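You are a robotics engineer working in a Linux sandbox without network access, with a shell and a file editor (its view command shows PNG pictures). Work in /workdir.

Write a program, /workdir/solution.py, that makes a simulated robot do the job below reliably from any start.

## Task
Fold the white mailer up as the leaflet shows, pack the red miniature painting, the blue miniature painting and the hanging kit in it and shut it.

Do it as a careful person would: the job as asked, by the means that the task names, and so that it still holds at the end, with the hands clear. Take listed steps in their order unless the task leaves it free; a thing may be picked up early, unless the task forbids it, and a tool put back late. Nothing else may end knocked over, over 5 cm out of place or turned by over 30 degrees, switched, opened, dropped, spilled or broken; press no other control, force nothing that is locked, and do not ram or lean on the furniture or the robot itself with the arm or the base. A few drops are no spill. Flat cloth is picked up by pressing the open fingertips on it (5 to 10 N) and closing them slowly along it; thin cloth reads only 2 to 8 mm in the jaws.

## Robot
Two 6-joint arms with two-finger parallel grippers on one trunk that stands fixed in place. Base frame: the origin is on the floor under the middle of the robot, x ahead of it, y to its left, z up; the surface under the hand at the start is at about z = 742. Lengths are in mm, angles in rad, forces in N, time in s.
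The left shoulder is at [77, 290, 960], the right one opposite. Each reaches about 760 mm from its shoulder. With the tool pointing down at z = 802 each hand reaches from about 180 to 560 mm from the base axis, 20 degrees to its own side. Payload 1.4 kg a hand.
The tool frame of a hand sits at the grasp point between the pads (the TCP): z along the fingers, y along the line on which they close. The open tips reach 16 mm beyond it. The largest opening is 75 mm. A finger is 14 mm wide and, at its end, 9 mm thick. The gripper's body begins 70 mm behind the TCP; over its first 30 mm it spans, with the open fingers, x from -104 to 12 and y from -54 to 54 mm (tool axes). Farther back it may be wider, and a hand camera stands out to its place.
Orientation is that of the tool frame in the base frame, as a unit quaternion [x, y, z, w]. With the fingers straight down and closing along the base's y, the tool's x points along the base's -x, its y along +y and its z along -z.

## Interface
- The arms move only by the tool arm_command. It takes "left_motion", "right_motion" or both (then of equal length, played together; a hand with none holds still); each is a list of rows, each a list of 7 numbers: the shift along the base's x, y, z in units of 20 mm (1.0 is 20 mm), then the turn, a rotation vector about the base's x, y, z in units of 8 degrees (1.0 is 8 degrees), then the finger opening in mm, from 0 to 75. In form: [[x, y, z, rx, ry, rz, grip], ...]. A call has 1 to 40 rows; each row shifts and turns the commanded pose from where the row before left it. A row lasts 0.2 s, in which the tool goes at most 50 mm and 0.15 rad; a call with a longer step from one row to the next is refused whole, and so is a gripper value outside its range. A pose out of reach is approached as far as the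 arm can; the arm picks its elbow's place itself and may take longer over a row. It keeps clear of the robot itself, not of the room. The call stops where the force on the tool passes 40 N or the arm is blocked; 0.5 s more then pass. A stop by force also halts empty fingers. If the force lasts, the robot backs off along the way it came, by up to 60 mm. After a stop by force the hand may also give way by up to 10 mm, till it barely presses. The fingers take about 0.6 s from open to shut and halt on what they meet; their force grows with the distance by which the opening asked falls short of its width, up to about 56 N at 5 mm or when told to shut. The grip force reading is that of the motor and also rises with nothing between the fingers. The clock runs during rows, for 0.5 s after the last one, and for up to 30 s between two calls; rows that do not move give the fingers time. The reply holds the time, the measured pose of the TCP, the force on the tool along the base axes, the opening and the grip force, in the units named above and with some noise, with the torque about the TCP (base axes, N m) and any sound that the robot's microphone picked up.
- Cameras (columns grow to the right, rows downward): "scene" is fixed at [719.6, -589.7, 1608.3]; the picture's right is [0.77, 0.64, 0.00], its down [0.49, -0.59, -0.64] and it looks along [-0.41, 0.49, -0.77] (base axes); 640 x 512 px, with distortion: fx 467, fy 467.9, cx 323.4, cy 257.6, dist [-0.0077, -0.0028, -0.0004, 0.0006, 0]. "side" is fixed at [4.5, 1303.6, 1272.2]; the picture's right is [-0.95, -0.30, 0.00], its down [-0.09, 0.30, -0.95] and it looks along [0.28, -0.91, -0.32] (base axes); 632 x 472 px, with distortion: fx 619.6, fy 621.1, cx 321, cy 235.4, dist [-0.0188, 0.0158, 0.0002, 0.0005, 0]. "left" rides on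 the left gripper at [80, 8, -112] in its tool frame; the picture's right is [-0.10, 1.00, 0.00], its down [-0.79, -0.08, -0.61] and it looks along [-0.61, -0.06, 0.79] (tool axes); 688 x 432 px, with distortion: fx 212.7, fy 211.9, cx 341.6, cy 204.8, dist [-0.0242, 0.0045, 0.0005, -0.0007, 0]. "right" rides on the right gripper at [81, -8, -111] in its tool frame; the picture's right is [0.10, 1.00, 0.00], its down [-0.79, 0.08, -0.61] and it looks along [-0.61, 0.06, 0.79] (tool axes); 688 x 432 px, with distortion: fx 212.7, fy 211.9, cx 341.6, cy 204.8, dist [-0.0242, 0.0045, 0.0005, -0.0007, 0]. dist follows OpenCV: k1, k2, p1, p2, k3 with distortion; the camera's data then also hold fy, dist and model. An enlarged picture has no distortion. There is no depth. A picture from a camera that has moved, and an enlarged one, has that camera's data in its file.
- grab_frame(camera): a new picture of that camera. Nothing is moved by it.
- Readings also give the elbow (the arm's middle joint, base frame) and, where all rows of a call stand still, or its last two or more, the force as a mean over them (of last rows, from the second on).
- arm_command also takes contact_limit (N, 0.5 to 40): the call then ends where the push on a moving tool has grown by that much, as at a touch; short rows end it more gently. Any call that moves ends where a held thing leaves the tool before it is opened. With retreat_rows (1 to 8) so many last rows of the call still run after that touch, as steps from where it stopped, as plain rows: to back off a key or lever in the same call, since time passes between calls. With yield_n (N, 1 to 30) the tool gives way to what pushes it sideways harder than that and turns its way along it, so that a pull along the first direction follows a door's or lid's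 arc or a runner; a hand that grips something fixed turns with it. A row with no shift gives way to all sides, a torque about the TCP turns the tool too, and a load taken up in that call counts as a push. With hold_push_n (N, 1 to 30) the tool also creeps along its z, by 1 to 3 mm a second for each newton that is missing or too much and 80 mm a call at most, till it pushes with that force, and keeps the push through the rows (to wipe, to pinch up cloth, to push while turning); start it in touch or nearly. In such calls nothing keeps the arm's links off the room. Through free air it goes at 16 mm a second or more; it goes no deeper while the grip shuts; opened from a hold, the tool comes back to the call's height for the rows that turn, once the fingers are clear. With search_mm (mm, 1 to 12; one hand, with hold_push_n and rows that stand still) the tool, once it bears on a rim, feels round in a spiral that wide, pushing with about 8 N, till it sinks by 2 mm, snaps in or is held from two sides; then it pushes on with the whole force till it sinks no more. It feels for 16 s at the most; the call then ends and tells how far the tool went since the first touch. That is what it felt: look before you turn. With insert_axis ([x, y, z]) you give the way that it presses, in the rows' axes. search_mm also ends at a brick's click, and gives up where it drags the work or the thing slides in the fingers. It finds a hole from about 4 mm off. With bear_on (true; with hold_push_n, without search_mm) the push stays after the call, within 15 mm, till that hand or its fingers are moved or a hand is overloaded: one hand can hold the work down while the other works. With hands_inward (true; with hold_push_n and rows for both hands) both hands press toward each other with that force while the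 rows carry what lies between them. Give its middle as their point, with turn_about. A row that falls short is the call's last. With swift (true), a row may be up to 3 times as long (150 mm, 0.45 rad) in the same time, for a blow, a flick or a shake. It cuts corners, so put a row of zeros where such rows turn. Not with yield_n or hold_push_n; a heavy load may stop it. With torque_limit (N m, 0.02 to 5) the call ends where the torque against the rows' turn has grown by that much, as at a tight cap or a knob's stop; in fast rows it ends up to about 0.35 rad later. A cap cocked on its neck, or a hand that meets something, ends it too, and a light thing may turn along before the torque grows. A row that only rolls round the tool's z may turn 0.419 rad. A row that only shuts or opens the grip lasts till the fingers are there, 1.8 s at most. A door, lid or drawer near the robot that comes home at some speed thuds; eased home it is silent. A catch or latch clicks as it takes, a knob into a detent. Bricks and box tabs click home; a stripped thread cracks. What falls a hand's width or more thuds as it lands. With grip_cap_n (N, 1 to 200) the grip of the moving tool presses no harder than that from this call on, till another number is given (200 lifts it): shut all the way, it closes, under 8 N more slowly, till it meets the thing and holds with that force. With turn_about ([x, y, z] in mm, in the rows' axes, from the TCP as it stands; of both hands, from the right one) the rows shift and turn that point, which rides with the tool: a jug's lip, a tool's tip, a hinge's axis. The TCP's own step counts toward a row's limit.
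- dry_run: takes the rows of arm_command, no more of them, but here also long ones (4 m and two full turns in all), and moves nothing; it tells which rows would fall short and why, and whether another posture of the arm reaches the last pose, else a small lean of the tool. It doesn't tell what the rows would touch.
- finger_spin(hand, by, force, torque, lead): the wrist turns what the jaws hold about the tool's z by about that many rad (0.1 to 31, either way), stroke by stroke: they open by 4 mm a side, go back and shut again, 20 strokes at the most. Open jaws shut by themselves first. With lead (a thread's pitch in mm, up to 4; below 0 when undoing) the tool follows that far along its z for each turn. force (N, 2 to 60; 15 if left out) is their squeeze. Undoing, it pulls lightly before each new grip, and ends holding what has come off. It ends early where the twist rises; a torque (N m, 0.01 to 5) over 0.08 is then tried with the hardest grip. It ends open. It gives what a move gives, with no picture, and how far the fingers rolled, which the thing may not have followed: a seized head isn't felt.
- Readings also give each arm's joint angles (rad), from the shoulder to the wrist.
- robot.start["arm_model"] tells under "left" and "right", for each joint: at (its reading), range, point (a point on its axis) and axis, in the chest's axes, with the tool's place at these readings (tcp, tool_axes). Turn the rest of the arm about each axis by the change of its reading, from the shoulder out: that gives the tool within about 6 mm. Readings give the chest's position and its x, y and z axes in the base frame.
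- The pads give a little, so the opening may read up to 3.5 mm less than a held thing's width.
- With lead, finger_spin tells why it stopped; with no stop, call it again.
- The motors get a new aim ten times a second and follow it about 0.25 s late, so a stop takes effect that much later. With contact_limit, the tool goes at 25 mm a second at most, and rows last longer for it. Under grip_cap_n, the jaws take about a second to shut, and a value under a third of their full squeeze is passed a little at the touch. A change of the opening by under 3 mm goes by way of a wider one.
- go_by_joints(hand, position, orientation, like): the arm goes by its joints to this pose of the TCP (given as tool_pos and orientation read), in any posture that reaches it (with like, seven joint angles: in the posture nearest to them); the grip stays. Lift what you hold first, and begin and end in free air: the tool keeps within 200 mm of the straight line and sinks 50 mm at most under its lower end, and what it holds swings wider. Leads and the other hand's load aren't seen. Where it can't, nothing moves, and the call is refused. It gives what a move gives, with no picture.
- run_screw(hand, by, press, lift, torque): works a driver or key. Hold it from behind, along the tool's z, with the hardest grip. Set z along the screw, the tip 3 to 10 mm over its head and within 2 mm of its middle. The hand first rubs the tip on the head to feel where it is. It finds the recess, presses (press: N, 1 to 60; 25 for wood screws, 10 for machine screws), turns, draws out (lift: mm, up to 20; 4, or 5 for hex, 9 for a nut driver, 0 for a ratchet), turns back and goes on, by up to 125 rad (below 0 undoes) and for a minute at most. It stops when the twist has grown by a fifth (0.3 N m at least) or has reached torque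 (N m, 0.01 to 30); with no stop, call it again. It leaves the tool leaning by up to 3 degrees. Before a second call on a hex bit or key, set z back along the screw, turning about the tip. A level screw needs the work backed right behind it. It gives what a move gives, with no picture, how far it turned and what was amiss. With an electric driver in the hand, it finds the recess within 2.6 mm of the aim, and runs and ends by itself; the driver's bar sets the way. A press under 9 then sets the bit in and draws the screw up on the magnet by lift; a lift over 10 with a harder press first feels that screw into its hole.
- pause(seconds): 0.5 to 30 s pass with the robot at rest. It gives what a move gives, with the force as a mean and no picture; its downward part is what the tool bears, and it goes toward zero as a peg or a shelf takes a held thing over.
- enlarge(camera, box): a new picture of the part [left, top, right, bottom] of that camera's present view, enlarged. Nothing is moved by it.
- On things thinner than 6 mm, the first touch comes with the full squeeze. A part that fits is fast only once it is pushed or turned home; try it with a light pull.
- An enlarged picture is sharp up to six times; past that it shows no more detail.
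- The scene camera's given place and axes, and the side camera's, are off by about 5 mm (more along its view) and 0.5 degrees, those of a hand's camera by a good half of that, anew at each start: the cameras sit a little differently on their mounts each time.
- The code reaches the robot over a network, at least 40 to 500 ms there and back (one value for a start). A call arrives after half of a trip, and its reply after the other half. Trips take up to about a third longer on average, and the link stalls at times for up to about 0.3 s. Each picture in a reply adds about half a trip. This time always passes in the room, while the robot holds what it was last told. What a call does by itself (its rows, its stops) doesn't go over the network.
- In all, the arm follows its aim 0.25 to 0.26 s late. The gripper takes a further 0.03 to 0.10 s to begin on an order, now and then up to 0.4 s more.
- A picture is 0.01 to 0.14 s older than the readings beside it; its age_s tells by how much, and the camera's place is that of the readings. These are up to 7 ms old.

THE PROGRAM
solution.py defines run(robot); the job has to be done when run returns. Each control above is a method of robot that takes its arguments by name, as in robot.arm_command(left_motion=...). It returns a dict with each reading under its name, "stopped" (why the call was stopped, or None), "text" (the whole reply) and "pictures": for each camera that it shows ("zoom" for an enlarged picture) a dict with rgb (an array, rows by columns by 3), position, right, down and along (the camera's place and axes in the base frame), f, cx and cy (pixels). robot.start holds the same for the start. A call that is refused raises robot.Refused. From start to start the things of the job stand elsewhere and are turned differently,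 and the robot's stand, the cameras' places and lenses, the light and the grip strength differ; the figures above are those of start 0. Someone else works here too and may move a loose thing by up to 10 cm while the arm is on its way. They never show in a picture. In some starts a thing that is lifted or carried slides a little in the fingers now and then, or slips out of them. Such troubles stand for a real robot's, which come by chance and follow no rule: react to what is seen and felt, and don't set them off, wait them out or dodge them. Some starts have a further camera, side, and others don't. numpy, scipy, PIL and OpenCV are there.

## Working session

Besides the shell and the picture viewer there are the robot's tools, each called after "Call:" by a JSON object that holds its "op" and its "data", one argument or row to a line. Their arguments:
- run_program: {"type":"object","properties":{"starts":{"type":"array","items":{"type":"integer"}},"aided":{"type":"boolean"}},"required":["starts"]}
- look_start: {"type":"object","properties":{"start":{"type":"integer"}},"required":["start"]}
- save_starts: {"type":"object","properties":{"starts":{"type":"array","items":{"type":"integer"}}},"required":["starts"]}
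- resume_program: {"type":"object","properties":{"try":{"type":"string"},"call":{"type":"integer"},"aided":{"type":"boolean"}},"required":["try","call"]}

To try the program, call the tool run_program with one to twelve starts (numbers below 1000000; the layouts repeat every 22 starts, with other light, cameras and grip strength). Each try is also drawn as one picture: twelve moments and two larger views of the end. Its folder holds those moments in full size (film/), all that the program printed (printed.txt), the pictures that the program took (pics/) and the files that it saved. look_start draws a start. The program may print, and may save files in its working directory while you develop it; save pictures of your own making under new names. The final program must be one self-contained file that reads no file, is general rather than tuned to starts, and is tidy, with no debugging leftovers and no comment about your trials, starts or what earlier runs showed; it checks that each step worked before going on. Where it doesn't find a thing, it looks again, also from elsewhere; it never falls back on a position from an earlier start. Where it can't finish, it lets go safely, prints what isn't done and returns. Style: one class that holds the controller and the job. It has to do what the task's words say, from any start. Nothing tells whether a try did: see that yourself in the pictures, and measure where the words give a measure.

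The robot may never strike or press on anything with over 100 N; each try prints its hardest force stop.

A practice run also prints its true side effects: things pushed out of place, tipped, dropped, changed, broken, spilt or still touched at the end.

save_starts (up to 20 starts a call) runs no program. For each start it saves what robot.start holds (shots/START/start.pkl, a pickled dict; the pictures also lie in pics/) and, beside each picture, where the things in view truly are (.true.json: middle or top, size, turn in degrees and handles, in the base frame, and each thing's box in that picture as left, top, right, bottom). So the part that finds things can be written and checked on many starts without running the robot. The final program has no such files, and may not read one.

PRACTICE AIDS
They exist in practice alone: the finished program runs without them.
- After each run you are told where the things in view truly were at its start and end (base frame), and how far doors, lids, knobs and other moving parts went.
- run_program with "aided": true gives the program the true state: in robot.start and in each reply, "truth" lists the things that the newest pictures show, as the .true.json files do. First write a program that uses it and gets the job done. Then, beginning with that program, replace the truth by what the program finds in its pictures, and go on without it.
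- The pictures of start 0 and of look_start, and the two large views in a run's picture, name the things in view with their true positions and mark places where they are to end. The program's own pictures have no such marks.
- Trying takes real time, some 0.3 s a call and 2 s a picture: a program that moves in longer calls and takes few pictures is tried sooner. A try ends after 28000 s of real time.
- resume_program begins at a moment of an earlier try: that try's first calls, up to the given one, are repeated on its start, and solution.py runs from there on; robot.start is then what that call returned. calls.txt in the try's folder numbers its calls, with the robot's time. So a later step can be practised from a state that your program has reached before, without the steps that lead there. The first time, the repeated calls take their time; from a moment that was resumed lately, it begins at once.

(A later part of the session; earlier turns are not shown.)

Call:
{"op": "run_program", "data": {
  "starts": [232,233,234,235,236,237,239,240,241,242,260,282]
}}

```text
start 232: the program ran to its end; ended at 1089 s after 487 calls; force stops 0; side effects: none; picture: runs/122_start232/film.png
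truly, at the start (base frame, mm): white mailer middle [367.0, -36.0, 743.0], turned 54.0 degrees; red miniature painting middle [363.0, 253.0, 750.0], turned 96.0 degrees; white mailer inside top [364.0, -34.0, 745.0], turned 54.0 degrees; blue miniature painting middle [252.0, 287.0, 750.0], turned -49.0 degrees; hanging kit middle [329.0, -293.0, 750.0], turned -129.0 degrees; white mailer left outer wall middle [292.0, -142.0, 743.0], turned to -0.0 degrees (shut 90.0, open 0.0); white mailer left wall top middle [268.0, -174.0, 743.0], turned to 0.0 degrees (shut 90.0, open 0.0); white mailer left front ear middle [375.0, -183.0, 743.0], turned to -0.0 degrees (shut 90.0, open 0.0); white mailer right lid wing middle [281.0, 160.0, 743.0], turned to 0.0 degrees (shut 90.0, open 0.0); white mailer left inner wall middle [246.0, -206.0, 743.0], turned to 0.0 degrees (shut 90.0, open 0.0); white mailer right back ear middle [360.0, 111.0, 743.0], turned to 0.0 degrees (shut 90.0, open 0.0); white mailer left back ear middle [226.0, -76.0, 743.0], turned to 0.0 degrees (shut 90.0, open 0.0); white mailer lid middle [217.0, 71.0, 743.0], turned to -0.0 degrees (shut 90.0, open 0.0); white mailer front wall middle [443.0, -90.0, 743.0], turned to 0.0 degrees (shut 90.0, open 0.0); white mailer back wall middle [291.0, 18.0, 743.0], turned to -0.0 degrees (shut 90.0, open 0.0); white mailer right outer wall middle [443.0, 70.0, 743.0], turned to -0.0 degrees (shut 90.0, open 0.0)
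truly, at the end (base frame, mm): white mailer middle [357.0, 23.0, 743.0], turned -90.0 degrees; red miniature painting middle [367.0, 30.0, 753.0], turned 91.0 degrees; white mailer inside top [361.0, 23.0, 745.0], turned -90.0 degrees; blue miniature painting middle [368.0, 24.0, 769.0], turned -92.0 degrees; hanging kit middle [370.0, 17.0, 785.0], turned -89.0 degrees; white mailer left wall top middle [358.0, 113.0, 816.0], turned to 91.2 degrees (shut 90.0, open 0.0); white mailer left outer wall middle [358.0, 116.0, 780.0], turned to 89.6 degrees (shut 90.0, open 0.0); white mailer right wall top middle [357.0, -67.0, 816.0], turned to 93.1 degrees (shut 90.0, open 0.0); white mailer left back ear middle [391.0, 113.0, 780.0], turned to 89.5 degrees (shut 90.0, open 0.0); white mailer left inner wall middle [358.0, 109.0, 780.0], turned to 88.2 degrees (shut 90.0, open 0.0); white mailer left front ear middle [325.0, 113.0, 780.0], turned to 89.5 degrees (shut 90.0, open 0.0); white mailer left lid wing middle [364.0, 99.0, 788.0], turned to 101.9 degrees (shut 90.0, open 0.0); white mailer right outer wall middle [357.0, -71.0, 780.0], turned to 89.6 degrees (shut 90.0, open 0.0); white mailer right back ear middle [390.0, -68.0, 780.0], turned to 89.5 degrees (shut 90.0, open 0.0); white mailer right inner wall middle [357.0, -64.0, 780.0], turned to 86.3 degrees (shut 90.0, open 0.0); white mailer right lid wing middle [363.0, -54.0, 787.0], turned to 100.8 degrees (shut 90.0, open 0.0)
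truly, parts that move: white mailer left outer wall turns from 90 (shut) to 0 (open) degrees: -0 at the start, -0 to 90.5 on the way, 89.6 at the end; white mailer left wall top turns from 90 (shut) to 0 (open) degrees: 0 at the start, 0 to 99.5 on the way, 91.2 at the end; white mailer left front ear turns from 90 (shut) to 0 (open) degrees: -0 at the start, -29.6 to 172 on the way, 89.5 at the end; white mailer right lid wing turns from 90 (shut) to 0 (open) degrees: 0 at the start, 0 to 172 on the way, 100.8 at the end; white mailer left inner wall turns from 90 (shut) to 0 (open) degrees: 0 at the start, 0 to 110.4 on the way, 88.2 at the end; white mailer right back ear turns from 90 (shut) to 0 (open) degrees: 0 at the start, -45.2 to 172 on the way, 89.5 at the end; white mailer left back ear turns from 90 (shut) to 0 (open) degrees: 0 at the start, -45.2 to 170.1 on the way, 89.5 at the end; white mailer lid turns from 90 (shut) to 0 (open) degrees: -0 at the start, -10.2 to 95.1 on the way, 95 at the end
The mailer is folded, packed and shut.

start 233: the program ran to its end; ended at 1020 s after 461 calls; force stops 1, the hardest at 40 N; side effects: none; picture: runs/122_start233/film.png
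truly, at the start (base frame, mm): white mailer middle [454.0, -42.0, 743.0], turned -140.0 degrees; red miniature painting middle [376.0, 194.0, 750.0], turned -131.0 degrees; white mailer inside top [457.0, -45.0, 745.0], turned -140.0 degrees; blue miniature painting middle [357.0, 354.0, 750.0], turned 66.0 degrees; hanging kit middle [377.0, -231.0, 750.0], turned -50.0 degrees; white mailer right front ear middle [307.0, -46.0, 743.0], turned to -0.0 degrees (shut 90.0, open 0.0); white mailer right wall top middle [325.0, -152.0, 743.0], turned to 0.0 degrees (shut 90.0, open 0.0); white mailer right outer wall middle [355.0, -126.0, 743.0], turned to -0.0 degrees (shut 90.0, open 0.0); white mailer right inner wall middle [295.0, -177.0, 743.0], turned to 0.0 degrees (shut 90.0, open 0.0); white mailer front wall middle [394.0, 29.0, 743.0], turned to 0.0 degrees (shut 90.0, open 0.0); white mailer right back ear middle [425.0, -186.0, 743.0], turned to 0.0 degrees (shut 90.0, open 0.0); white mailer left front ear middle [483.0, 102.0, 743.0], turned to -0.0 degrees (shut 90.0, open 0.0); white mailer back wall middle [514.0, -113.0, 743.0], turned to -0.0 degrees (shut 90.0, open 0.0); white mailer left outer wall middle [554.0, 42.0, 743.0], turned to -0.0 degrees (shut 90.0, open 0.0); white mailer right lid wing middle [490.0, -253.0, 743.0], turned to 0.0 degrees (shut 90.0, open 0.0); white mailer left wall top middle [584.0, 68.0, 743.0], turned to 0.0 degrees (shut 90.0, open 0.0)
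truly, at the end (base frame, mm): white mailer middle [348.0, 4.0, 743.0], turned -88.0 degrees; red miniature painting middle [357.0, 10.0, 753.0], turned 93.0 degrees; white mailer inside top [352.0, 4.0, 745.0], turned -88.0 degrees; blue miniature painting middle [357.0, 9.0, 769.0], turned -82.0 degrees; hanging kit middle [360.0, 0.0, 785.0], turned 92.0 degrees; white mailer left wall top middle [345.0, 94.0, 816.0], turned to 93.2 degrees (shut 90.0, open 0.0); white mailer right wall top middle [351.0, -87.0, 817.0], turned to 81.3 degrees (shut 90.0, open 0.0); white mailer left outer wall middle [345.0, 97.0, 780.0], turned to 89.6 degrees (shut 90.0, open 0.0); white mailer left back ear middle [378.0, 95.0, 780.0], turned to 89.5 degrees (shut 90.0, open 0.0); white mailer left inner wall middle [345.0, 90.0, 780.0], turned to 86.3 degrees (shut 90.0, open 0.0); white mailer left lid wing middle [352.0, 81.0, 788.0], turned to 100.8 degrees (shut 90.0, open 0.0); white mailer right outer wall middle [351.0, -90.0, 780.0], turned to 89.7 degrees (shut 90.0, open 0.0); white mailer left front ear middle [312.0, 93.0, 780.0], turned to 89.5 degrees (shut 90.0, open 0.0); white mailer right back ear middle [383.0, -86.0, 780.0], turned to 89.5 degrees (shut 90.0, open 0.0); white mailer right inner wall middle [351.0, -83.0, 782.0], turned to 98.1 degrees (shut 90.0, open 0.0); white mailer right front ear middle [317.0, -87.0, 780.0], turned to 89.5 degrees (shut 90.0, open 0.0)
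truly, parts that move: white mailer right front ear turns from 90 (shut) to 0 (open) degrees: -0 at the start, -39.4 to 172 on the way, 89.5 at the end; white mailer right wall top turns from 90 (shut) to 0 (open) degrees: 0 at the start, 0 to 99.6 on the way, 81.3 at the end; white mailer right outer wall turns from 90 (shut) to 0 (open) degrees: -0 at the start, -0 to 90.4 on the way, 89.7 at the end; white mailer right inner wall turns from 90 (shut) to 0 (open) degrees: 0 at the start, 0 to 109.8 on the way, 98.1 at the end; white mailer front wall turns from 90 (shut) to 0 (open) degrees: 0 at the start, 0 to 151.3 on the way, 86.8 at the end; white mailer right back ear turns from 90 (shut) to 0 (open) degrees: 0 at the start, -43.7 to 170.1 on the way, 89.5 at the end; white mailer left front ear turns from 90 (shut) to 0 (open) degrees: -0 at the start, -39.4 to 172 on the way, 89.5 at the end; white mailer back wall turns from 90 (shut) to 0 (open) degrees: -0 at the start, -0 to 152 on the way, 87.6 at the end
The mailer is folded, packed and shut.

start 234: the program ran to its end; ended at 1112 s after 474 calls; force stops 0; side effects: none; picture: runs/122_start234/film.png
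truly, at the start (base frame, mm): white mailer middle [402.0, 118.0, 743.0], turned -8.0 degrees; red miniature painting middle [232.0, 322.0, 750.0], turned 52.0 degrees; white mailer inside top [403.0, 122.0, 745.0], turned -8.0 degrees; blue miniature painting middle [287.0, 458.0, 750.0], turned 173.0 degrees; hanging kit middle [536.0, -91.0, 750.0], turned -107.0 degrees; white mailer left lid wing middle [321.0, 316.0, 743.0], turned to 0.0 degrees (shut 90.0, open 0.0); white mailer left back ear middle [302.0, 226.0, 743.0], turned to 0.0 degrees (shut 90.0, open 0.0); white mailer lid middle [429.0, 301.0, 743.0], turned to -0.0 degrees (shut 90.0, open 0.0); white mailer back wall middle [416.0, 211.0, 743.0], turned to -0.0 degrees (shut 90.0, open 0.0); white mailer tuck flap middle [442.0, 388.0, 743.0], turned to -0.0 degrees (shut 90.0, open 0.0); white mailer left outer wall middle [274.0, 137.0, 743.0], turned to -0.0 degrees (shut 90.0, open 0.0); white mailer left wall top middle [234.0, 143.0, 743.0], turned to 0.0 degrees (shut 90.0, open 0.0); white mailer left inner wall middle [196.0, 149.0, 743.0], turned to 0.0 degrees (shut 90.0, open 0.0); white mailer right lid wing middle [537.0, 285.0, 743.0], turned to 0.0 degrees (shut 90.0, open 0.0); white mailer right back ear middle [530.0, 192.0, 743.0], turned to 0.0 degrees (shut 90.0, open 0.0); white mailer left front ear middle [275.0, 45.0, 743.0], turned to -0.0 degrees (shut 90.0, open 0.0)
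truly, at the end (base frame, mm): white mailer middle [346.0, 5.0, 743.0], turned -90.0 degrees; red miniature painting middle [354.0, 7.0, 753.0], turned -89.0 degrees; white mailer inside top [350.0, 5.0, 745.0], turned -90.0 degrees; blue miniature painting middle [354.0, 7.0, 769.0], turned 91.0 degrees; hanging kit middle [358.0, 4.0, 785.0], turned -89.0 degrees; white mailer left wall top middle [346.0, 95.0, 816.0], turned to 90.8 degrees (shut 90.0, open 0.0); white mailer right wall top middle [345.0, -85.0, 816.0], turned to 93.3 degrees (shut 90.0, open 0.0); white mailer left outer wall middle [346.0, 98.0, 780.0], turned to 89.6 degrees (shut 90.0, open 0.0); white mailer left back ear middle [379.0, 95.0, 780.0], turned to 89.5 degrees (shut 90.0, open 0.0); white mailer left inner wall middle [346.0, 91.0, 780.0], turned to 88.7 degrees (shut 90.0, open 0.0); white mailer left lid wing middle [353.0, 82.0, 788.0], turned to 100.5 degrees (shut 90.0, open 0.0); white mailer left front ear middle [313.0, 95.0, 780.0], turned to 89.5 degrees (shut 90.0, open 0.0); white mailer right outer wall middle [345.0, -89.0, 780.0], turned to 89.6 degrees (shut 90.0, open 0.0); white mailer right back ear middle [378.0, -86.0, 780.0], turned to 89.5 degrees (shut 90.0, open 0.0); white mailer right inner wall middle [345.0, -82.0, 780.0], turned to 86.1 degrees (shut 90.0, open 0.0); white mailer right lid wing middle [351.0, -72.0, 787.0], turned to 100.7 degrees (shut 90.0, open 0.0)
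truly, parts that move: white mailer left lid wing turns from 90 (shut) to 0 (open) degrees: 0 at the start, 0 to 172 on the way, 100.5 at the end; white mailer left back ear turns from 90 (shut) to 0 (open) degrees: 0 at the start, -42.1 to 167.4 on the way, 89.5 at the end; white mailer lid turns from 90 (shut) to 0 (open) degrees: -0 at the start, -6.1 to 95 on the way, 95 at the end; white mailer back wall turns from 90 (shut) to 0 (open) degrees: -0 at the start, -0 to 151.6 on the way, 87.4 at the end; white mailer tuck flap turns from 90 (shut) to 0 (open) degrees: -0 at the start, -1.8 to 114.2 on the way, 84.3 at the end; white mailer left outer wall turns from 90 (shut) to 0 (open) degrees: -0 at the start, -0 to 90.5 on the way, 89.6 at the end; white mailer left wall top turns from 90 (shut) to 0 (open) degrees: 0 at the start, 0 to 99.7 on the way, 90.8 at the end; white mailer left inner wall turns from 90 (shut) to 0 (open) degrees: 0 at the start, 0 to 105.1 on the way, 88.7 at the end
The mailer is folded, packed and shut.

start 235: the program ran to its end; ended at 1114 s after 501 calls; force stops 0; side effects: none; picture: runs/122_start235/film.png
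truly, at the start (base frame, mm): white mailer middle [415.0, -68.0, 743.0], turned -68.0 degrees; red miniature painting middle [463.0, 156.0, 750.0], turned -101.0 degrees; white mailer inside top [419.0, -67.0, 745.0], turned -68.0 degrees; blue miniature painting middle [424.0, 258.0, 750.0], turned 75.0 degrees; hanging kit middle [485.0, -463.0, 750.0], turned -36.0 degrees; white mailer left inner wall middle [338.0, 126.0, 743.0], turned to 0.0 degrees (shut 90.0, open 0.0); white mailer left wall top middle [353.0, 89.0, 743.0], turned to 0.0 degrees (shut 90.0, open 0.0); white mailer right front ear middle [373.0, -209.0, 743.0], turned to -0.0 degrees (shut 90.0, open 0.0); white mailer left outer wall middle [367.0, 52.0, 743.0], turned to -0.0 degrees (shut 90.0, open 0.0); white mailer left front ear middle [288.0, 5.0, 743.0], turned to -0.0 degrees (shut 90.0, open 0.0); white mailer front wall middle [329.0, -103.0, 743.0], turned to -0.0 degrees (shut 90.0, open 0.0); white mailer right outer wall middle [463.0, -189.0, 743.0], turned to -0.0 degrees (shut 90.0, open 0.0); white mailer left back ear middle [458.0, 72.0, 743.0], turned to 0.0 degrees (shut 90.0, open 0.0); white mailer right wall top middle [478.0, -226.0, 743.0], turned to 0.0 degrees (shut 90.0, open 0.0); white mailer right inner wall middle [492.0, -263.0, 743.0], turned to 0.0 degrees (shut 90.0, open 0.0); white mailer right back ear middle [543.0, -142.0, 743.0], turned to 0.0 degrees (shut 90.0, open 0.0)
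truly, at the end (base frame, mm): white mailer middle [348.0, 5.0, 743.0], turned -88.0 degrees; red miniature painting middle [352.0, 9.0, 753.0], turned -88.0 degrees; white mailer inside top [352.0, 5.0, 745.0], turned -88.0 degrees; blue miniature painting middle [356.0, 11.0, 769.0], turned 92.0 degrees; hanging kit middle [358.0, 4.0, 785.0], turned 93.0 degrees; white mailer left wall top middle [345.0, 96.0, 817.0], turned to 83.7 degrees (shut 90.0, open 0.0); white mailer right wall top middle [351.0, -85.0, 817.0], turned to 80.3 degrees (shut 90.0, open 0.0); white mailer left outer wall middle [345.0, 99.0, 780.0], turned to 89.6 degrees (shut 90.0, open 0.0); white mailer left back ear middle [378.0, 97.0, 779.0], turned to 89.5 degrees (shut 90.0, open 0.0); white mailer left inner wall middle [346.0, 92.0, 781.0], turned to 95.7 degrees (shut 90.0, open 0.0); white mailer left lid wing middle [351.0, 83.0, 788.0], turned to 100.5 degrees (shut 90.0, open 0.0); white mailer right outer wall middle [352.0, -88.0, 780.0], turned to 89.7 degrees (shut 90.0, open 0.0); white mailer left front ear middle [312.0, 94.0, 780.0], turned to 89.5 degrees (shut 90.0, open 0.0); white mailer right inner wall middle [351.0, -81.0, 782.0], turned to 99.0 degrees (shut 90.0, open 0.0); white mailer right back ear middle [384.0, -84.0, 779.0], turned to 89.5 degrees (shut 90.0, open 0.0); white mailer right front ear middle [318.0, -86.0, 780.0], turned to 89.5 degrees (shut 90.0, open 0.0)
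truly, parts that move: white mailer left inner wall turns from 90 (shut) to 0 (open) degrees: 0 at the start, -0.1 to 103.1 on the way, 95.7 at the end; white mailer left wall top turns from 90 (shut) to 0 (open) degrees: 0 at the start, -0.1 to 99.7 on the way, 83.7 at the end; white mailer right front ear turns from 90 (shut) to 0 (open) degrees: -0 at the start, -34.6 to 172 on the way, 89.5 at the end; white mailer left outer wall turns from 90 (shut) to 0 (open) degrees: -0 at the start, -0.4 to 90.4 on the way, 89.6 at the end; white mailer left front ear turns from 90 (shut) to 0 (open) degrees: -0 at the start, -34.6 to 172 on the way, 89.5 at the end; white mailer front wall turns from 90 (shut) to 0 (open) degrees: -0 at the start, -0 to 150.1 on the way, 86.9 at the end; white mailer right outer wall turns from 90 (shut) to 0 (open) degrees: -0 at the start, -0 to 90.4 on the way, 89.7 at the end; white mailer left back ear turns from 90 (shut) to 0 (open) degrees: 0 at the start, -39.9 to 164.9 on the way, 89.5 at the end
The mailer is folded, packed and shut.

start 236: the program ran to its end; ended at 1195 s after 484 calls; force stops 0; side effects: none; picture: runs/122_start236/film.png
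truly, at the start (base frame, mm): white mailer middle [402.0, -49.0, 743.0], turned -135.0 degrees; red miniature painting middle [449.0, 318.0, 750.0], turned -33.0 degrees; white mailer inside top [405.0, -52.0, 745.0], turned -135.0 degrees; blue miniature painting middle [315.0, 251.0, 750.0], turned 2.0 degrees; hanging kit middle [384.0, -348.0, 750.0], turned 81.0 degrees; white mailer left front ear middle [420.0, 97.0, 743.0], turned to -0.0 degrees (shut 90.0, open 0.0); white mailer right front ear middle [256.0, -64.0, 743.0], turned to -0.0 degrees (shut 90.0, open 0.0); white mailer front wall middle [337.0, 17.0, 743.0], turned to 0.0 degrees (shut 90.0, open 0.0); white mailer right outer wall middle [310.0, -140.0, 743.0], turned to -0.0 degrees (shut 90.0, open 0.0); white mailer right wall top middle [281.0, -168.0, 743.0], turned to 0.0 degrees (shut 90.0, open 0.0); white mailer right inner wall middle [253.0, -195.0, 743.0], turned to 0.0 degrees (shut 90.0, open 0.0); white mailer left outer wall middle [495.0, 42.0, 743.0], turned to -0.0 degrees (shut 90.0, open 0.0); white mailer left wall top middle [523.0, 70.0, 743.0], turned to 0.0 degrees (shut 90.0, open 0.0); white mailer left inner wall middle [551.0, 98.0, 743.0], turned to 0.0 degrees (shut 90.0, open 0.0); white mailer right back ear middle [384.0, -195.0, 743.0], turned to 0.0 degrees (shut 90.0, open 0.0); white mailer back wall middle [468.0, -115.0, 743.0], turned to -0.0 degrees (shut 90.0, open 0.0)
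truly, at the end (base frame, mm): white mailer middle [342.0, 6.0, 743.0], turned -92.0 degrees; red miniature painting middle [353.0, 6.0, 753.0], turned -90.0 degrees; white mailer inside top [346.0, 6.0, 745.0], turned -92.0 degrees; blue miniature painting middle [350.0, 9.0, 769.0], turned -89.0 degrees; hanging kit middle [350.0, 3.0, 785.0], turned 89.0 degrees; white mailer left wall top middle [344.0, 97.0, 816.0], turned to 92.8 degrees (shut 90.0, open 0.0); white mailer right wall top middle [339.0, -84.0, 817.0], turned to 89.4 degrees (shut 90.0, open 0.0); white mailer left outer wall middle [344.0, 100.0, 780.0], turned to 89.6 degrees (shut 90.0, open 0.0); white mailer left back ear middle [377.0, 96.0, 779.0], turned to 89.5 degrees (shut 90.0, open 0.0); white mailer left inner wall middle [344.0, 93.0, 780.0], turned to 86.6 degrees (shut 90.0, open 0.0); white mailer left lid wing middle [350.0, 83.0, 788.0], turned to 101.9 degrees (shut 90.0, open 0.0); white mailer left front ear middle [311.0, 97.0, 780.0], turned to 89.5 degrees (shut 90.0, open 0.0); white mailer right outer wall middle [339.0, -87.0, 780.0], turned to 89.6 degrees (shut 90.0, open 0.0); white mailer right back ear middle [372.0, -85.0, 779.0], turned to 89.5 degrees (shut 90.0, open 0.0); white mailer right inner wall middle [340.0, -80.0, 781.0], turned to 90.0 degrees (shut 90.0, open 0.0); white mailer right lid wing middle [345.0, -70.0, 788.0], turned to 101.9 degrees (shut 90.0, open 0.0)
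truly, parts that move: white mailer left front ear turns from 90 (shut) to 0 (open) degrees: -0 at the start, -45.6 to 172 on the way, 89.5 at the end; white mailer right front ear turns from 90 (shut) to 0 (open) degrees: -0 at the start, -45.6 to 172 on the way, 89.5 at the end; white mailer front wall turns from 90 (shut) to 0 (open) degrees: 0 at the start, 0 to 152.9 on the way, 87.1 at the end; white mailer right outer wall turns from 90 (shut) to 0 (open) degrees: -0 at the start, -0 to 90.4 on the way, 89.6 at the end; white mailer right wall top turns from 90 (shut) to 0 (open) degrees: 0 at the start, 0 to 99.2 on the way, 89.4 at the end; white mailer right inner wall turns from 90 (shut) to 0 (open) degrees: 0 at the start, -0.1 to 109.7 on the way, 90 at the end; white mailer left outer wall turns from 90 (shut) to 0 (open) degrees: -0 at the start, -0 to 90.5 on the way, 89.6 at the end; white mailer left wall top turns from 90 (shut) to 0 (open) degrees: 0 at the start, 0 to 99.2 on the way, 92.8 at the end
The mailer is folded, packed and shut.

start 237: the program ran to its end; ended at 1007 s after 452 calls; force stops 0; side effects: none; picture: runs/122_start237/film.png
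truly, at the start (base frame, mm): white mailer middle [456.0, 80.0, 743.0], turned -29.0 degrees; red miniature painting middle [352.0, 419.0, 750.0], turned -137.0 degrees; white mailer inside top [457.0, 84.0, 745.0], turned -29.0 degrees; blue miniature painting middle [466.0, 361.0, 750.0], turned -19.0 degrees; hanging kit middle [458.0, -335.0, 750.0], turned 44.0 degrees; white mailer left front ear middle [310.0, 57.0, 743.0], turned to -0.0 degrees (shut 90.0, open 0.0); white mailer front wall middle [410.0, -1.0, 743.0], turned to 0.0 degrees (shut 90.0, open 0.0); white mailer left back ear middle [400.0, 216.0, 743.0], turned to 0.0 degrees (shut 90.0, open 0.0); white mailer left inner wall middle [273.0, 182.0, 743.0], turned to 0.0 degrees (shut 90.0, open 0.0); white mailer left wall top middle [307.0, 163.0, 743.0], turned to 0.0 degrees (shut 90.0, open 0.0); white mailer left outer wall middle [342.0, 144.0, 743.0], turned to -0.0 degrees (shut 90.0, open 0.0); white mailer left lid wing middle [450.0, 294.0, 743.0], turned to 0.0 degrees (shut 90.0, open 0.0); white mailer back wall middle [501.0, 161.0, 743.0], turned to -0.0 degrees (shut 90.0, open 0.0); white mailer right front ear middle [511.0, -56.0, 743.0], turned to -0.0 degrees (shut 90.0, open 0.0); white mailer lid middle [546.0, 241.0, 743.0], turned to -0.0 degrees (shut 90.0, open 0.0); white mailer tuck flap middle [588.0, 318.0, 743.0], turned to -0.0 degrees (shut 90.0, open 0.0)
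truly, at the end (base frame, mm): white mailer middle [337.0, 8.0, 743.0], turned -89.0 degrees; red miniature painting middle [346.0, 20.0, 753.0], turned 91.0 degrees; white mailer inside top [341.0, 8.0, 745.0], turned -89.0 degrees; blue miniature painting middle [346.0, 14.0, 769.0], turned -89.0 degrees; hanging kit middle [349.0, 9.0, 785.0], turned 92.0 degrees; white mailer left wall top middle [336.0, 98.0, 816.0], turned to 93.1 degrees (shut 90.0, open 0.0); white mailer right wall top middle [338.0, -82.0, 816.0], turned to 91.9 degrees (shut 90.0, open 0.0); white mailer left outer wall middle [336.0, 102.0, 780.0], turned to 89.6 degrees (shut 90.0, open 0.0); white mailer left back ear middle [368.0, 99.0, 779.0], turned to 89.5 degrees (shut 90.0, open 0.0); white mailer left inner wall middle [336.0, 95.0, 780.0], turned to 86.3 degrees (shut 90.0, open 0.0); white mailer left lid wing middle [342.0, 85.0, 788.0], turned to 101.4 degrees (shut 90.0, open 0.0); white mailer right outer wall middle [338.0, -85.0, 780.0], turned to 89.6 degrees (shut 90.0, open 0.0); white mailer left front ear middle [303.0, 98.0, 780.0], turned to 89.5 degrees (shut 90.0, open 0.0); white mailer right back ear middle [370.0, -82.0, 779.0], turned to 89.5 degrees (shut 90.0, open 0.0); white mailer right inner wall middle [338.0, -78.0, 780.0], turned to 87.5 degrees (shut 90.0, open 0.0); white mailer right lid wing middle [343.0, -69.0, 787.0], turned to 100.7 degrees (shut 90.0, open 0.0)
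truly, parts that move: white mailer left front ear turns from 90 (shut) to 0 (open) degrees: -0 at the start, -69 to 172 on the way, 89.5 at the end; white mailer front wall turns from 90 (shut) to 0 (open) degrees: 0 at the start, 0 to 159.8 on the way, 87.2 at the end; white mailer left back ear turns from 90 (shut) to 0 (open) degrees: 0 at the start, -35.9 to 167.7 on the way, 89.5 at the end; white mailer left inner wall turns from 90 (shut) to 0 (open) degrees: 0 at the start, 0 to 110.4 on the way, 86.3 at the end; white mailer left wall top turns from 90 (shut) to 0 (open) degrees: 0 at the start, 0 to 99.6 on the way, 93.1 at the end; white mailer left outer wall turns from 90 (shut) to 0 (open) degrees: -0 at the start, -0 to 90.5 on the way, 89.6 at the end; white mailer left lid wing turns from 90 (shut) to 0 (open) degrees: 0 at the start, 0 to 172 on the way, 101.4 at the end; white mailer back wall turns from 90 (shut) to 0 (open) degrees: -0 at the start, -0 to 150.1 on the way, 88.2 at the end
The mailer is folded, packed and shut.

start 239: the program ran to its end; ended at 1140 s after 495 calls; force stops 2, the hardest at 40 N; side effects: none; picture: runs/122_start239/film.png
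truly, at the start (base frame, mm): white mailer middle [489.0, -56.0, 743.0], turned -124.0 degrees; red miniature painting middle [448.0, 184.0, 750.0], turned 155.0 degrees; white mailer inside top [492.0, -58.0, 745.0], turned -124.0 degrees; blue miniature painting middle [528.0, 294.0, 750.0], turned 8.0 degrees; hanging kit middle [430.0, -381.0, 750.0], turned 102.0 degrees; white mailer right wall top middle [393.0, -197.0, 743.0], turned to 0.0 degrees (shut 90.0, open 0.0); white mailer right inner wall middle [371.0, -229.0, 743.0], turned to 0.0 degrees (shut 90.0, open 0.0); white mailer right outer wall middle [415.0, -164.0, 743.0], turned to -0.0 degrees (shut 90.0, open 0.0); white mailer right front ear middle [348.0, -100.0, 743.0], turned to -0.0 degrees (shut 90.0, open 0.0); white mailer right back ear middle [499.0, -203.0, 743.0], turned to 0.0 degrees (shut 90.0, open 0.0); white mailer front wall middle [412.0, -4.0, 743.0], turned to 0.0 degrees (shut 90.0, open 0.0); white mailer left front ear middle [478.0, 91.0, 743.0], turned to -0.0 degrees (shut 90.0, open 0.0); white mailer back wall middle [566.0, -109.0, 743.0], turned to -0.0 degrees (shut 90.0, open 0.0); white mailer right lid wing middle [579.0, -250.0, 743.0], turned to 0.0 degrees (shut 90.0, open 0.0); white mailer left outer wall middle [562.0, 51.0, 743.0], turned to -0.0 degrees (shut 90.0, open 0.0); white mailer lid middle [641.0, -160.0, 743.0], turned to -0.0 degrees (shut 90.0, open 0.0)
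truly, at the end (base frame, mm): white mailer middle [346.0, -1.0, 743.0], turned -89.0 degrees; red miniature painting middle [357.0, 3.0, 753.0], turned 92.0 degrees; white mailer inside top [350.0, -1.0, 745.0], turned -89.0 degrees; blue miniature painting middle [356.0, 6.0, 769.0], turned -85.0 degrees; hanging kit middle [358.0, -4.0, 785.0], turned 91.0 degrees; white mailer left wall top middle [345.0, 90.0, 816.0], turned to 91.2 degrees (shut 90.0, open 0.0); white mailer right wall top middle [347.0, -91.0, 816.0], turned to 91.9 degrees (shut 90.0, open 0.0); white mailer left outer wall middle [345.0, 93.0, 780.0], turned to 89.6 degrees (shut 90.0, open 0.0); white mailer left back ear middle [378.0, 90.0, 780.0], turned to 89.5 degrees (shut 90.0, open 0.0); white mailer right outer wall middle [347.0, -94.0, 780.0], turned to 89.6 degrees (shut 90.0, open 0.0); white mailer left lid wing middle [351.0, 76.0, 790.0], turned to 100.7 degrees (shut 90.0, open 0.0); white mailer left inner wall middle [345.0, 86.0, 780.0], turned to 88.2 degrees (shut 90.0, open 0.0); white mailer right back ear middle [380.0, -90.0, 780.0], turned to 89.5 degrees (shut 90.0, open 0.0); white mailer right inner wall middle [347.0, -87.0, 780.0], turned to 87.5 degrees (shut 90.0, open 0.0); white mailer right lid wing middle [353.0, -78.0, 790.0], turned to 100.6 degrees (shut 90.0, open 0.0); white mailer left front ear middle [312.0, 89.0, 780.0], turned to 89.5 degrees (shut 90.0, open 0.0)
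truly, parts that move: white mailer right wall top turns from 90 (shut) to 0 (open) degrees: 0 at the start, 0 to 99.6 on the way, 91.9 at the end; white mailer right inner wall turns from 90 (shut) to 0 (open) degrees: 0 at the start, -0.1 to 110.4 on the way, 87.5 at the end; white mailer right outer wall turns from 90 (shut) to 0 (open) degrees: -0 at the start, -0.1 to 90.4 on the way, 89.6 at the end; white mailer right front ear turns from 90 (shut) to 0 (open) degrees: -0 at the start, -42.9 to 172 on the way, 89.5 at the end; white mailer right back ear turns from 90 (shut) to 0 (open) degrees: 0 at the start, -37.9 to 170.3 on the way, 89.5 at the end; white mailer front wall turns from 90 (shut) to 0 (open) degrees: 0 at the start, 0 to 152.2 on the way, 87.2 at the end; white mailer left front ear turns from 90 (shut) to 0 (open) degrees: -0 at the start, -42.9 to 172 on the way, 89.5 at the end; white mailer back wall turns from 90 (shut) to 0 (open) degrees: -0 at the start, -0 to 150.5 on the way, 86.8 at the end
The mailer is folded, packed and shut.

start 240: the program ran to its end; ended at 1306 s after 501 calls; force stops 0; side effects: none; picture: runs/122_start240/film.png
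truly, at the start (base frame, mm): white mailer middle [463.0, -53.0, 743.0], turned -119.0 degrees; red miniature painting middle [303.0, 219.0, 750.0], turned 108.0 degrees; white mailer inside top [466.0, -54.0, 745.0], turned -119.0 degrees; blue miniature painting middle [277.0, 378.0, 750.0], turned 79.0 degrees; hanging kit middle [255.0, -371.0, 750.0], turned -37.0 degrees; white mailer left front ear middle [438.0, 93.0, 743.0], turned to -0.0 degrees (shut 90.0, open 0.0); white mailer right front ear middle [327.0, -109.0, 743.0], turned to -0.0 degrees (shut 90.0, open 0.0); white mailer right outer wall middle [400.0, -166.0, 743.0], turned to -0.0 degrees (shut 90.0, open 0.0); white mailer right wall top middle [380.0, -201.0, 743.0], turned to 0.0 degrees (shut 90.0, open 0.0); white mailer right inner wall middle [361.0, -235.0, 743.0], turned to 0.0 degrees (shut 90.0, open 0.0); white mailer front wall middle [382.0, -8.0, 743.0], turned to 0.0 degrees (shut 90.0, open 0.0); white mailer left wall top middle [545.0, 96.0, 743.0], turned to 0.0 degrees (shut 90.0, open 0.0); white mailer left outer wall middle [526.0, 61.0, 743.0], turned to -0.0 degrees (shut 90.0, open 0.0); white mailer left inner wall middle [564.0, 130.0, 743.0], turned to 0.0 degrees (shut 90.0, open 0.0); white mailer right back ear middle [487.0, -198.0, 743.0], turned to 0.0 degrees (shut 90.0, open 0.0); white mailer back wall middle [544.0, -98.0, 743.0], turned to -0.0 degrees (shut 90.0, open 0.0)
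truly, at the end (base frame, mm): white mailer middle [350.0, 0.0, 743.0], turned -95.0 degrees; red miniature painting middle [362.0, 5.0, 753.0], turned 87.0 degrees; white mailer inside top [354.0, -1.0, 745.0], turned -95.0 degrees; blue miniature painting middle [362.0, 1.0, 769.0], turned -94.0 degrees; white mailer left wall top middle [357.0, 90.0, 816.0], turned to 90.9 degrees (shut 90.0, open 0.0); white mailer right wall top middle [343.0, -90.0, 817.0], turned to 89.8 degrees (shut 90.0, open 0.0); white mailer left outer wall middle [357.0, 93.0, 780.0], turned to 89.6 degrees (shut 90.0, open 0.0); white mailer left back ear middle [389.0, 87.0, 780.0], turned to 89.5 degrees (shut 90.0, open 0.0); white mailer left inner wall middle [357.0, 86.0, 780.0], turned to 88.6 degrees (shut 90.0, open 0.0); white mailer left front ear middle [325.0, 92.0, 780.0], turned to 89.5 degrees (shut 90.0, open 0.0); white mailer left lid wing middle [362.0, 76.0, 788.0], turned to 101.3 degrees (shut 90.0, open 0.0); white mailer right outer wall middle [343.0, -94.0, 780.0], turned to 89.6 degrees (shut 90.0, open 0.0); white mailer right back ear middle [375.0, -93.0, 780.0], turned to 89.5 degrees (shut 90.0, open 0.0); white mailer right inner wall middle [343.0, -86.0, 781.0], turned to 89.6 degrees (shut 90.0, open 0.0); white mailer right lid wing middle [350.0, -77.0, 788.0], turned to 101.3 degrees (shut 90.0, open 0.0); white mailer right front ear middle [310.0, -88.0, 780.0], turned to 89.5 degrees (shut 90.0, open 0.0)
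truly, parts that move: white mailer left front ear turns from 90 (shut) to 0 (open) degrees: -0 at the start, -54.2 to 172 on the way, 89.5 at the end; white mailer right front ear turns from 90 (shut) to 0 (open) degrees: -0 at the start, -54.2 to 172 on the way, 89.5 at the end; white mailer right outer wall turns from 90 (shut) to 0 (open) degrees: -0 at the start, -0 to 90.4 on the way, 89.6 at the end; white mailer right wall top turns from 90 (shut) to 0 (open) degrees: 0 at the start, -0.1 to 99.3 on the way, 89.8 at the end; white mailer right inner wall turns from 90 (shut) to 0 (open) degrees: 0 at the start, -0.1 to 103.8 on the way, 89.6 at the end; white mailer front wall turns from 90 (shut) to 0 (open) degrees: 0 at the start, 0 to 155.4 on the way, 87.9 at the end; white mailer left wall top turns from 90 (shut) to 0 (open) degrees: 0 at the start, -0.1 to 99.1 on the way, 90.9 at the end; white mailer left outer wall turns from 90 (shut) to 0 (open) degrees: -0 at the start, -0 to 90.5 on the way, 89.6 at the end
The mailer is folded, packed and shut.

start 241: the program ran to its end; ended at 1156 s after 517 calls; force stops 0; side effects: none; picture: runs/122_start241/film.png
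truly, at the start (base frame, mm): white mailer middle [391.0, -56.0, 744.0], turned -76.0 degrees; red miniature painting middle [299.0, 245.0, 750.0], turned -73.0 degrees; white mailer inside top [395.0, -55.0, 745.0], turned -76.0 degrees; blue miniature painting middle [521.0, 195.0, 750.0], turned 3.0 degrees; hanging kit middle [399.0, -405.0, 750.0], turned 133.0 degrees; white mailer left inner wall middle [342.0, 147.0, 744.0], turned to 0.0 degrees (shut 90.0, open 0.0); white mailer left wall top middle [352.0, 109.0, 743.0], turned to 0.0 degrees (shut 90.0, open 0.0); white mailer left outer wall middle [361.0, 70.0, 744.0], turned to -0.0 degrees (shut 90.0, open 0.0); white mailer left front ear middle [275.0, 35.0, 744.0], turned to -0.0 degrees (shut 90.0, open 0.0); white mailer front wall middle [301.0, -78.0, 744.0], turned to 0.0 degrees (shut 90.0, open 0.0); white mailer right front ear middle [329.0, -189.0, 744.0], turned to -0.0 degrees (shut 90.0, open 0.0); white mailer left back ear middle [453.0, 78.0, 744.0], turned to 0.0 degrees (shut 90.0, open 0.0); white mailer right outer wall middle [422.0, -182.0, 744.0], turned to 0.0 degrees (shut 90.0, open 0.0); white mailer right wall top middle [431.0, -221.0, 744.0], turned to -0.0 degrees (shut 90.0, open 0.0); white mailer back wall middle [482.0, -34.0, 744.0], turned to 0.0 degrees (shut 90.0, open 0.0); white mailer right inner wall middle [440.0, -259.0, 744.0], turned to -0.0 degrees (shut 90.0, open 0.0)
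truly, at the end (base frame, mm): white mailer middle [349.0, 2.0, 743.0], turned -95.0 degrees; red miniature painting middle [359.0, 9.0, 753.0], turned -93.0 degrees; white mailer inside top [353.0, 2.0, 745.0], turned -95.0 degrees; blue miniature painting middle [361.0, 10.0, 769.0], turned -93.0 degrees; hanging kit middle [359.0, -5.0, 785.0], turned -94.0 degrees; white mailer left wall top middle [357.0, 92.0, 816.0], turned to 93.2 degrees (shut 90.0, open 0.0); white mailer right wall top middle [342.0, -87.0, 817.0], turned to 89.7 degrees (shut 90.0, open 0.0); white mailer left outer wall middle [357.0, 96.0, 780.0], turned to 89.6 degrees (shut 90.0, open 0.0); white mailer left front ear middle [324.0, 95.0, 780.0], turned to 89.5 degrees (shut 90.0, open 0.0); white mailer left inner wall middle [356.0, 89.0, 780.0], turned to 86.2 degrees (shut 90.0, open 0.0); white mailer left lid wing middle [361.0, 79.0, 788.0], turned to 100.8 degrees (shut 90.0, open 0.0); white mailer left back ear middle [389.0, 90.0, 779.0], turned to 89.5 degrees (shut 90.0, open 0.0); white mailer right outer wall middle [342.0, -91.0, 780.0], turned to 89.6 degrees (shut 90.0, open 0.0); white mailer right back ear middle [374.0, -90.0, 779.0], turned to 89.5 degrees (shut 90.0, open 0.0); white mailer right inner wall middle [342.0, -84.0, 781.0], turned to 89.7 degrees (shut 90.0, open 0.0); white mailer right lid wing middle [349.0, -75.0, 788.0], turned to 100.9 degrees (shut 90.0, open 0.0)
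truly, parts that move: white mailer left inner wall turns from 90 (shut) to 0 (open) degrees: 0 at the start, 0 to 102.9 on the way, 86.2 at the end; white mailer left wall top turns from 90 (shut) to 0 (open) degrees: 0 at the start, 0 to 99.1 on the way, 93.2 at the end; white mailer left outer wall turns from 90 (shut) to 0 (open) degrees: -0 at the start, -2.8 to 90.5 on the way, 89.6 at the end; white mailer left front ear turns from 90 (shut) to 0 (open) degrees: -0 at the start, -61.6 to 172 on the way, 89.5 at the end; white mailer front wall turns from 90 (shut) to 0 (open) degrees: 0 at the start, 0 to 157.6 on the way, 87 at the end; white mailer right front ear turns from 90 (shut) to 0 (open) degrees: -0 at the start, -61.6 to 172 on the way, 89.5 at the end; white mailer left back ear turns from 90 (shut) to 0 (open) degrees: 0 at the start, -39.6 to 169.5 on the way, 89.5 at the end; white mailer right outer wall turns from 90 (shut) to 0 (open) degrees: 0 at the start, 0 to 90.5 on the way, 89.6 at the end
The mailer is folded, packed and shut.

start 242: the program ran to its end; ended at 1081 s after 489 calls; force stops 1, the hardest at 40 N; side effects: none; picture: runs/122_start242/film.png
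truly, at the start (base frame, mm): white mailer middle [410.0, -20.0, 743.0], turned -155.0 degrees; red miniature painting middle [297.0, 303.0, 750.0], turned -125.0 degrees; white mailer inside top [412.0, -24.0, 745.0], turned -155.0 degrees; blue miniature painting middle [364.0, 187.0, 750.0], turned -174.0 degrees; hanging kit middle [272.0, -393.0, 750.0], turned -174.0 degrees; white mailer right back ear middle [344.0, -152.0, 743.0], turned to 0.0 degrees (shut 90.0, open 0.0); white mailer right outer wall middle [292.0, -75.0, 743.0], turned to -0.0 degrees (shut 90.0, open 0.0); white mailer right wall top middle [256.0, -91.0, 743.0], turned to 0.0 degrees (shut 90.0, open 0.0); white mailer right inner wall middle [220.0, -108.0, 743.0], turned to 0.0 degrees (shut 90.0, open 0.0); white mailer back wall middle [449.0, -105.0, 743.0], turned to -0.0 degrees (shut 90.0, open 0.0); white mailer right front ear middle [267.0, 15.0, 743.0], turned to -0.0 degrees (shut 90.0, open 0.0); white mailer right lid wing middle [388.0, -233.0, 743.0], turned to 0.0 degrees (shut 90.0, open 0.0); white mailer front wall middle [371.0, 64.0, 743.0], turned to 0.0 degrees (shut 90.0, open 0.0); white mailer lid middle [487.0, -188.0, 743.0], turned to -0.0 degrees (shut 90.0, open 0.0); white mailer left back ear middle [553.0, -55.0, 743.0], turned to 0.0 degrees (shut 90.0, open 0.0); white mailer left outer wall middle [528.0, 34.0, 743.0], turned to -0.0 degrees (shut 90.0, open 0.0)
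truly, at the end (base frame, mm): white mailer middle [360.0, 12.0, 743.0], turned -92.0 degrees; red miniature painting middle [370.0, 16.0, 753.0], turned 89.0 degrees; white mailer inside top [364.0, 11.0, 745.0], turned -92.0 degrees; blue miniature painting middle [370.0, 16.0, 769.0], turned 87.0 degrees; hanging kit middle [370.0, 8.0, 785.0], turned 87.0 degrees; white mailer left wall top middle [364.0, 102.0, 816.0], turned to 93.1 degrees (shut 90.0, open 0.0); white mailer right wall top middle [356.0, -79.0, 816.0], turned to 93.3 degrees (shut 90.0, open 0.0); white mailer left outer wall middle [364.0, 105.0, 780.0], turned to 89.6 degrees (shut 90.0, open 0.0); white mailer left front ear middle [331.0, 103.0, 780.0], turned to 89.5 degrees (shut 90.0, open 0.0); white mailer left inner wall middle [363.0, 98.0, 780.0], turned to 86.3 degrees (shut 90.0, open 0.0); white mailer left back ear middle [396.0, 100.0, 780.0], turned to 89.5 degrees (shut 90.0, open 0.0); white mailer right outer wall middle [356.0, -82.0, 780.0], turned to 89.6 degrees (shut 90.0, open 0.0); white mailer left lid wing middle [370.0, 88.0, 788.0], turned to 100.9 degrees (shut 90.0, open 0.0); white mailer right back ear middle [389.0, -80.0, 780.0], turned to 89.5 degrees (shut 90.0, open 0.0); white mailer right inner wall middle [356.0, -75.0, 780.0], turned to 86.2 degrees (shut 90.0, open 0.0); white mailer right lid wing middle [363.0, -66.0, 787.0], turned to 100.9 degrees (shut 90.0, open 0.0)
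truly, parts that move: white mailer right back ear turns from 90 (shut) to 0 (open) degrees: 0 at the start, -38.4 to 171.9 on the way, 89.5 at the end; white mailer right outer wall turns from 90 (shut) to 0 (open) degrees: -0 at the start, -0 to 90.4 on the way, 89.6 at the end; white mailer right wall top turns from 90 (shut) to 0 (open) degrees: 0 at the start, 0 to 99.3 on the way, 93.3 at the end; white mailer right inner wall turns from 90 (shut) to 0 (open) degrees: 0 at the start, 0 to 106.3 on the way, 86.2 at the end; white mailer back wall turns from 90 (shut) to 0 (open) degrees: -0 at the start, -0 to 150.7 on the way, 87.3 at the end; white mailer right front ear turns from 90 (shut) to 0 (open) degrees: -0 at the start, -32.2 to 172 on the way, 89.5 at the end; white mailer right lid wing turns from 90 (shut) to 0 (open) degrees: 0 at the start, 0 to 172 on the way, 100.9 at the end; white mailer front wall turns from 90 (shut) to 0 (open) degrees: 0 at the start, 0 to 149.5 on the way, 87.2 at the end
The mailer is folded, packed and shut.

start 260: the program ran to its end; ended at 1236 s after 525 calls; force stops 0; side effects: none; picture: runs/122_start260/film.png
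truly, at the start (base frame, mm): white mailer middle [413.0, 8.0, 744.0], turned -85.0 degrees; red miniature painting middle [258.0, 377.0, 750.0], turned 145.0 degrees; white mailer inside top [417.0, 8.0, 745.0], turned -85.0 degrees; blue miniature painting middle [290.0, 258.0, 750.0], turned 162.0 degrees; hanging kit middle [423.0, -422.0, 750.0], turned -80.0 degrees; white mailer left front ear middle [311.0, 114.0, 744.0], turned to 0.4 degrees (shut 90.0, open 0.0); white mailer left outer wall middle [401.0, 138.0, 744.0], turned to 0.0 degrees (shut 90.0, open 0.0); white mailer left wall top middle [397.0, 177.0, 744.0], turned to -0.0 degrees (shut 90.0, open 0.0); white mailer left inner wall middle [394.0, 216.0, 744.0], turned to 0.0 degrees (shut 90.0, open 0.0); white mailer front wall middle [321.0, 0.0, 744.0], turned to 0.2 degrees (shut 90.0, open 0.0); white mailer left back ear middle [494.0, 131.0, 744.0], turned to 0.4 degrees (shut 90.0, open 0.0); white mailer back wall middle [506.0, 17.0, 743.0], turned to 0.0 degrees (shut 90.0, open 0.0); white mailer right front ear middle [332.0, -115.0, 744.0], turned to 0.3 degrees (shut 90.0, open 0.0); white mailer left lid wing middle [586.0, 134.0, 747.0], turned to -0.9 degrees (shut 90.0, open 0.0); white mailer right outer wall middle [425.0, -121.0, 744.0], turned to 0.0 degrees (shut 90.0, open 0.0); white mailer right inner wall middle [432.0, -200.0, 744.0], turned to 0.1 degrees (shut 90.0, open 0.0)
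truly, at the end (base frame, mm): white mailer middle [353.0, -8.0, 743.0], turned -92.0 degrees; red miniature painting middle [363.0, -4.0, 753.0], turned 90.0 degrees; white mailer inside top [357.0, -8.0, 745.0], turned -92.0 degrees; blue miniature painting middle [366.0, -3.0, 769.0], turned 89.0 degrees; hanging kit middle [366.0, -10.0, 785.0], turned 88.0 degrees; white mailer left wall top middle [356.0, 82.0, 816.0], turned to 90.9 degrees (shut 90.0, open 0.0); white mailer right wall top middle [350.0, -98.0, 816.0], turned to 92.5 degrees (shut 90.0, open 0.0); white mailer left outer wall middle [356.0, 86.0, 780.0], turned to 89.6 degrees (shut 90.0, open 0.0); white mailer left back ear middle [388.0, 81.0, 780.0], turned to 89.5 degrees (shut 90.0, open 0.0); white mailer left inner wall middle [355.0, 78.0, 780.0], turned to 88.5 degrees (shut 90.0, open 0.0); white mailer right outer wall middle [350.0, -101.0, 780.0], turned to 89.6 degrees (shut 90.0, open 0.0); white mailer left lid wing middle [361.0, 69.0, 788.0], turned to 100.8 degrees (shut 90.0, open 0.0); white mailer left front ear middle [322.0, 83.0, 780.0], turned to 89.5 degrees (shut 90.0, open 0.0); white mailer right back ear middle [383.0, -99.0, 780.0], turned to 89.5 degrees (shut 90.0, open 0.0); white mailer right inner wall middle [350.0, -94.0, 780.0], turned to 86.9 degrees (shut 90.0, open 0.0); white mailer right front ear middle [317.0, -97.0, 780.0], turned to 89.5 degrees (shut 90.0, open 0.0)
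truly, parts that move: white mailer left front ear turns from 90 (shut) to 0 (open) degrees: 0.4 at the start, -68 to 172 on the way, 89.5 at the end; white mailer left outer wall turns from 90 (shut) to 0 (open) degrees: 0 at the start, 0 to 90.5 on the way, 89.6 at the end; white mailer left wall top turns from 90 (shut) to 0 (open) degrees: -0 at the start, -0 to 99.2 on the way, 90.9 at the end; white mailer left inner wall turns from 90 (shut) to 0 (open) degrees: 0 at the start, 0 to 100 on the way, 88.5 at the end; white mailer front wall turns from 90 (shut) to 0 (open) degrees: 0.2 at the start, -0 to 159.6 on the way, 86.8 at the end; white mailer left back ear turns from 90 (shut) to 0 (open) degrees: 0.4 at the start, -34.9 to 170.8 on the way, 89.5 at the end; white mailer back wall turns from 90 (shut) to 0 (open) degrees: 0 at the start, 0 to 149.8 on the way, 87.6 at the end; white mailer right front ear turns from 90 (shut) to 0 (open) degrees: 0.3 at the start, -68 to 172 on the way, 89.5 at the end
The mailer is folded, packed and shut.

start 282: the program ran to its end; ended at 1349 s after 500 calls; force stops 0; side effects: none; picture: runs/122_start282/film.png
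truly, at the start (base frame, mm): white mailer middle [412.0, 9.0, 743.0], turned -85.0 degrees; red miniature painting middle [258.0, 377.0, 750.0], turned 145.0 degrees; white mailer inside top [416.0, 9.0, 745.0], turned -85.0 degrees; blue miniature painting middle [290.0, 258.0, 750.0], turned 162.0 degrees; hanging kit middle [423.0, -422.0, 750.0], turned -80.0 degrees; white mailer left inner wall middle [394.0, 217.0, 744.0], turned to 0.1 degrees (shut 90.0, open 0.0); white mailer left wall top middle [397.0, 178.0, 744.0], turned to 0.0 degrees (shut 90.0, open 0.0); white mailer left outer wall middle [401.0, 138.0, 744.0], turned to 0.0 degrees (shut 90.0, open 0.0); white mailer left front ear middle [311.0, 116.0, 744.0], turned to 0.3 degrees (shut 90.0, open 0.0); white mailer right front ear middle [331.0, -114.0, 744.0], turned to 0.4 degrees (shut 90.0, open 0.0); white mailer left back ear middle [493.0, 132.0, 744.0], turned to 0.3 degrees (shut 90.0, open 0.0); white mailer front wall middle [320.0, 1.0, 744.0], turned to 0.1 degrees (shut 90.0, open 0.0); white mailer right outer wall middle [423.0, -121.0, 744.0], turned to 0.0 degrees (shut 90.0, open 0.0); white mailer right wall top middle [427.0, -160.0, 744.0], turned to -0.0 degrees (shut 90.0, open 0.0); white mailer right inner wall middle [430.0, -199.0, 744.0], turned to 0.1 degrees (shut 90.0, open 0.0); white mailer right back ear middle [513.0, -98.0, 744.0], turned to 0.3 degrees (shut 90.0, open 0.0)
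truly, at the end (base frame, mm): white mailer middle [362.0, -4.0, 743.0], turned -94.0 degrees; red miniature painting middle [372.0, 5.0, 753.0], turned 88.0 degrees; white mailer inside top [366.0, -4.0, 745.0], turned -94.0 degrees; blue miniature painting middle [373.0, 7.0, 769.0], turned 88.0 degrees; hanging kit middle [372.0, -7.0, 785.0], turned 86.0 degrees; white mailer left wall top middle [368.0, 86.0, 817.0], turned to 89.4 degrees (shut 90.0, open 0.0); white mailer right wall top middle [356.0, -94.0, 816.0], turned to 91.2 degrees (shut 90.0, open 0.0); white mailer left outer wall middle [368.0, 89.0, 780.0], turned to 89.6 degrees (shut 90.0, open 0.0); white mailer left front ear middle [335.0, 88.0, 780.0], turned to 89.5 degrees (shut 90.0, open 0.0); white mailer left inner wall middle [368.0, 82.0, 781.0], turned to 90.0 degrees (shut 90.0, open 0.0); white mailer left back ear middle [401.0, 84.0, 780.0], turned to 89.5 degrees (shut 90.0, open 0.0); white mailer left lid wing middle [375.0, 72.0, 788.0], turned to 101.1 degrees (shut 90.0, open 0.0); white mailer right outer wall middle [356.0, -97.0, 780.0], turned to 89.6 degrees (shut 90.0, open 0.0); white mailer right back ear middle [389.0, -96.0, 780.0], turned to 89.5 degrees (shut 90.0, open 0.0); white mailer right inner wall middle [356.0, -90.0, 780.0], turned to 88.3 degrees (shut 90.0, open 0.0); white mailer right front ear middle [323.0, -92.0, 780.0], turned to 89.5 degrees (shut 90.0, open 0.0)
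truly, parts that move: white mailer left inner wall turns from 90 (shut) to 0 (open) degrees: 0.1 at the start, 0 to 110.1 on the way, 90 at the end; white mailer left wall top turns from 90 (shut) to 0 (open) degrees: 0 at the start, 0 to 99 on the way, 89.4 at the end; white mailer left outer wall turns from 90 (shut) to 0 (open) degrees: 0 at the start, 0 to 90.5 on the way, 89.6 at the end; white mailer left front ear turns from 90 (shut) to 0 (open) degrees: 0.3 at the start, -48.5 to 172 on the way, 89.5 at the end; white mailer right front ear turns from 90 (shut) to 0 (open) degrees: 0.4 at the start, -48.5 to 172 on the way, 89.5 at the end; white mailer left back ear turns from 90 (shut) to 0 (open) degrees: 0.3 at the start, -36.6 to 171.1 on the way, 89.5 at the end; white mailer front wall turns from 90 (shut) to 0 (open) degrees: 0.1 at the start, -0 to 153.7 on the way, 87 at the end; white mailer right outer wall turns from 90 (shut) to 0 (open) degrees: 0 at the start, 0 to 90.5 on the way, 89.6 at the end
The mailer is folded, packed and shut.
```

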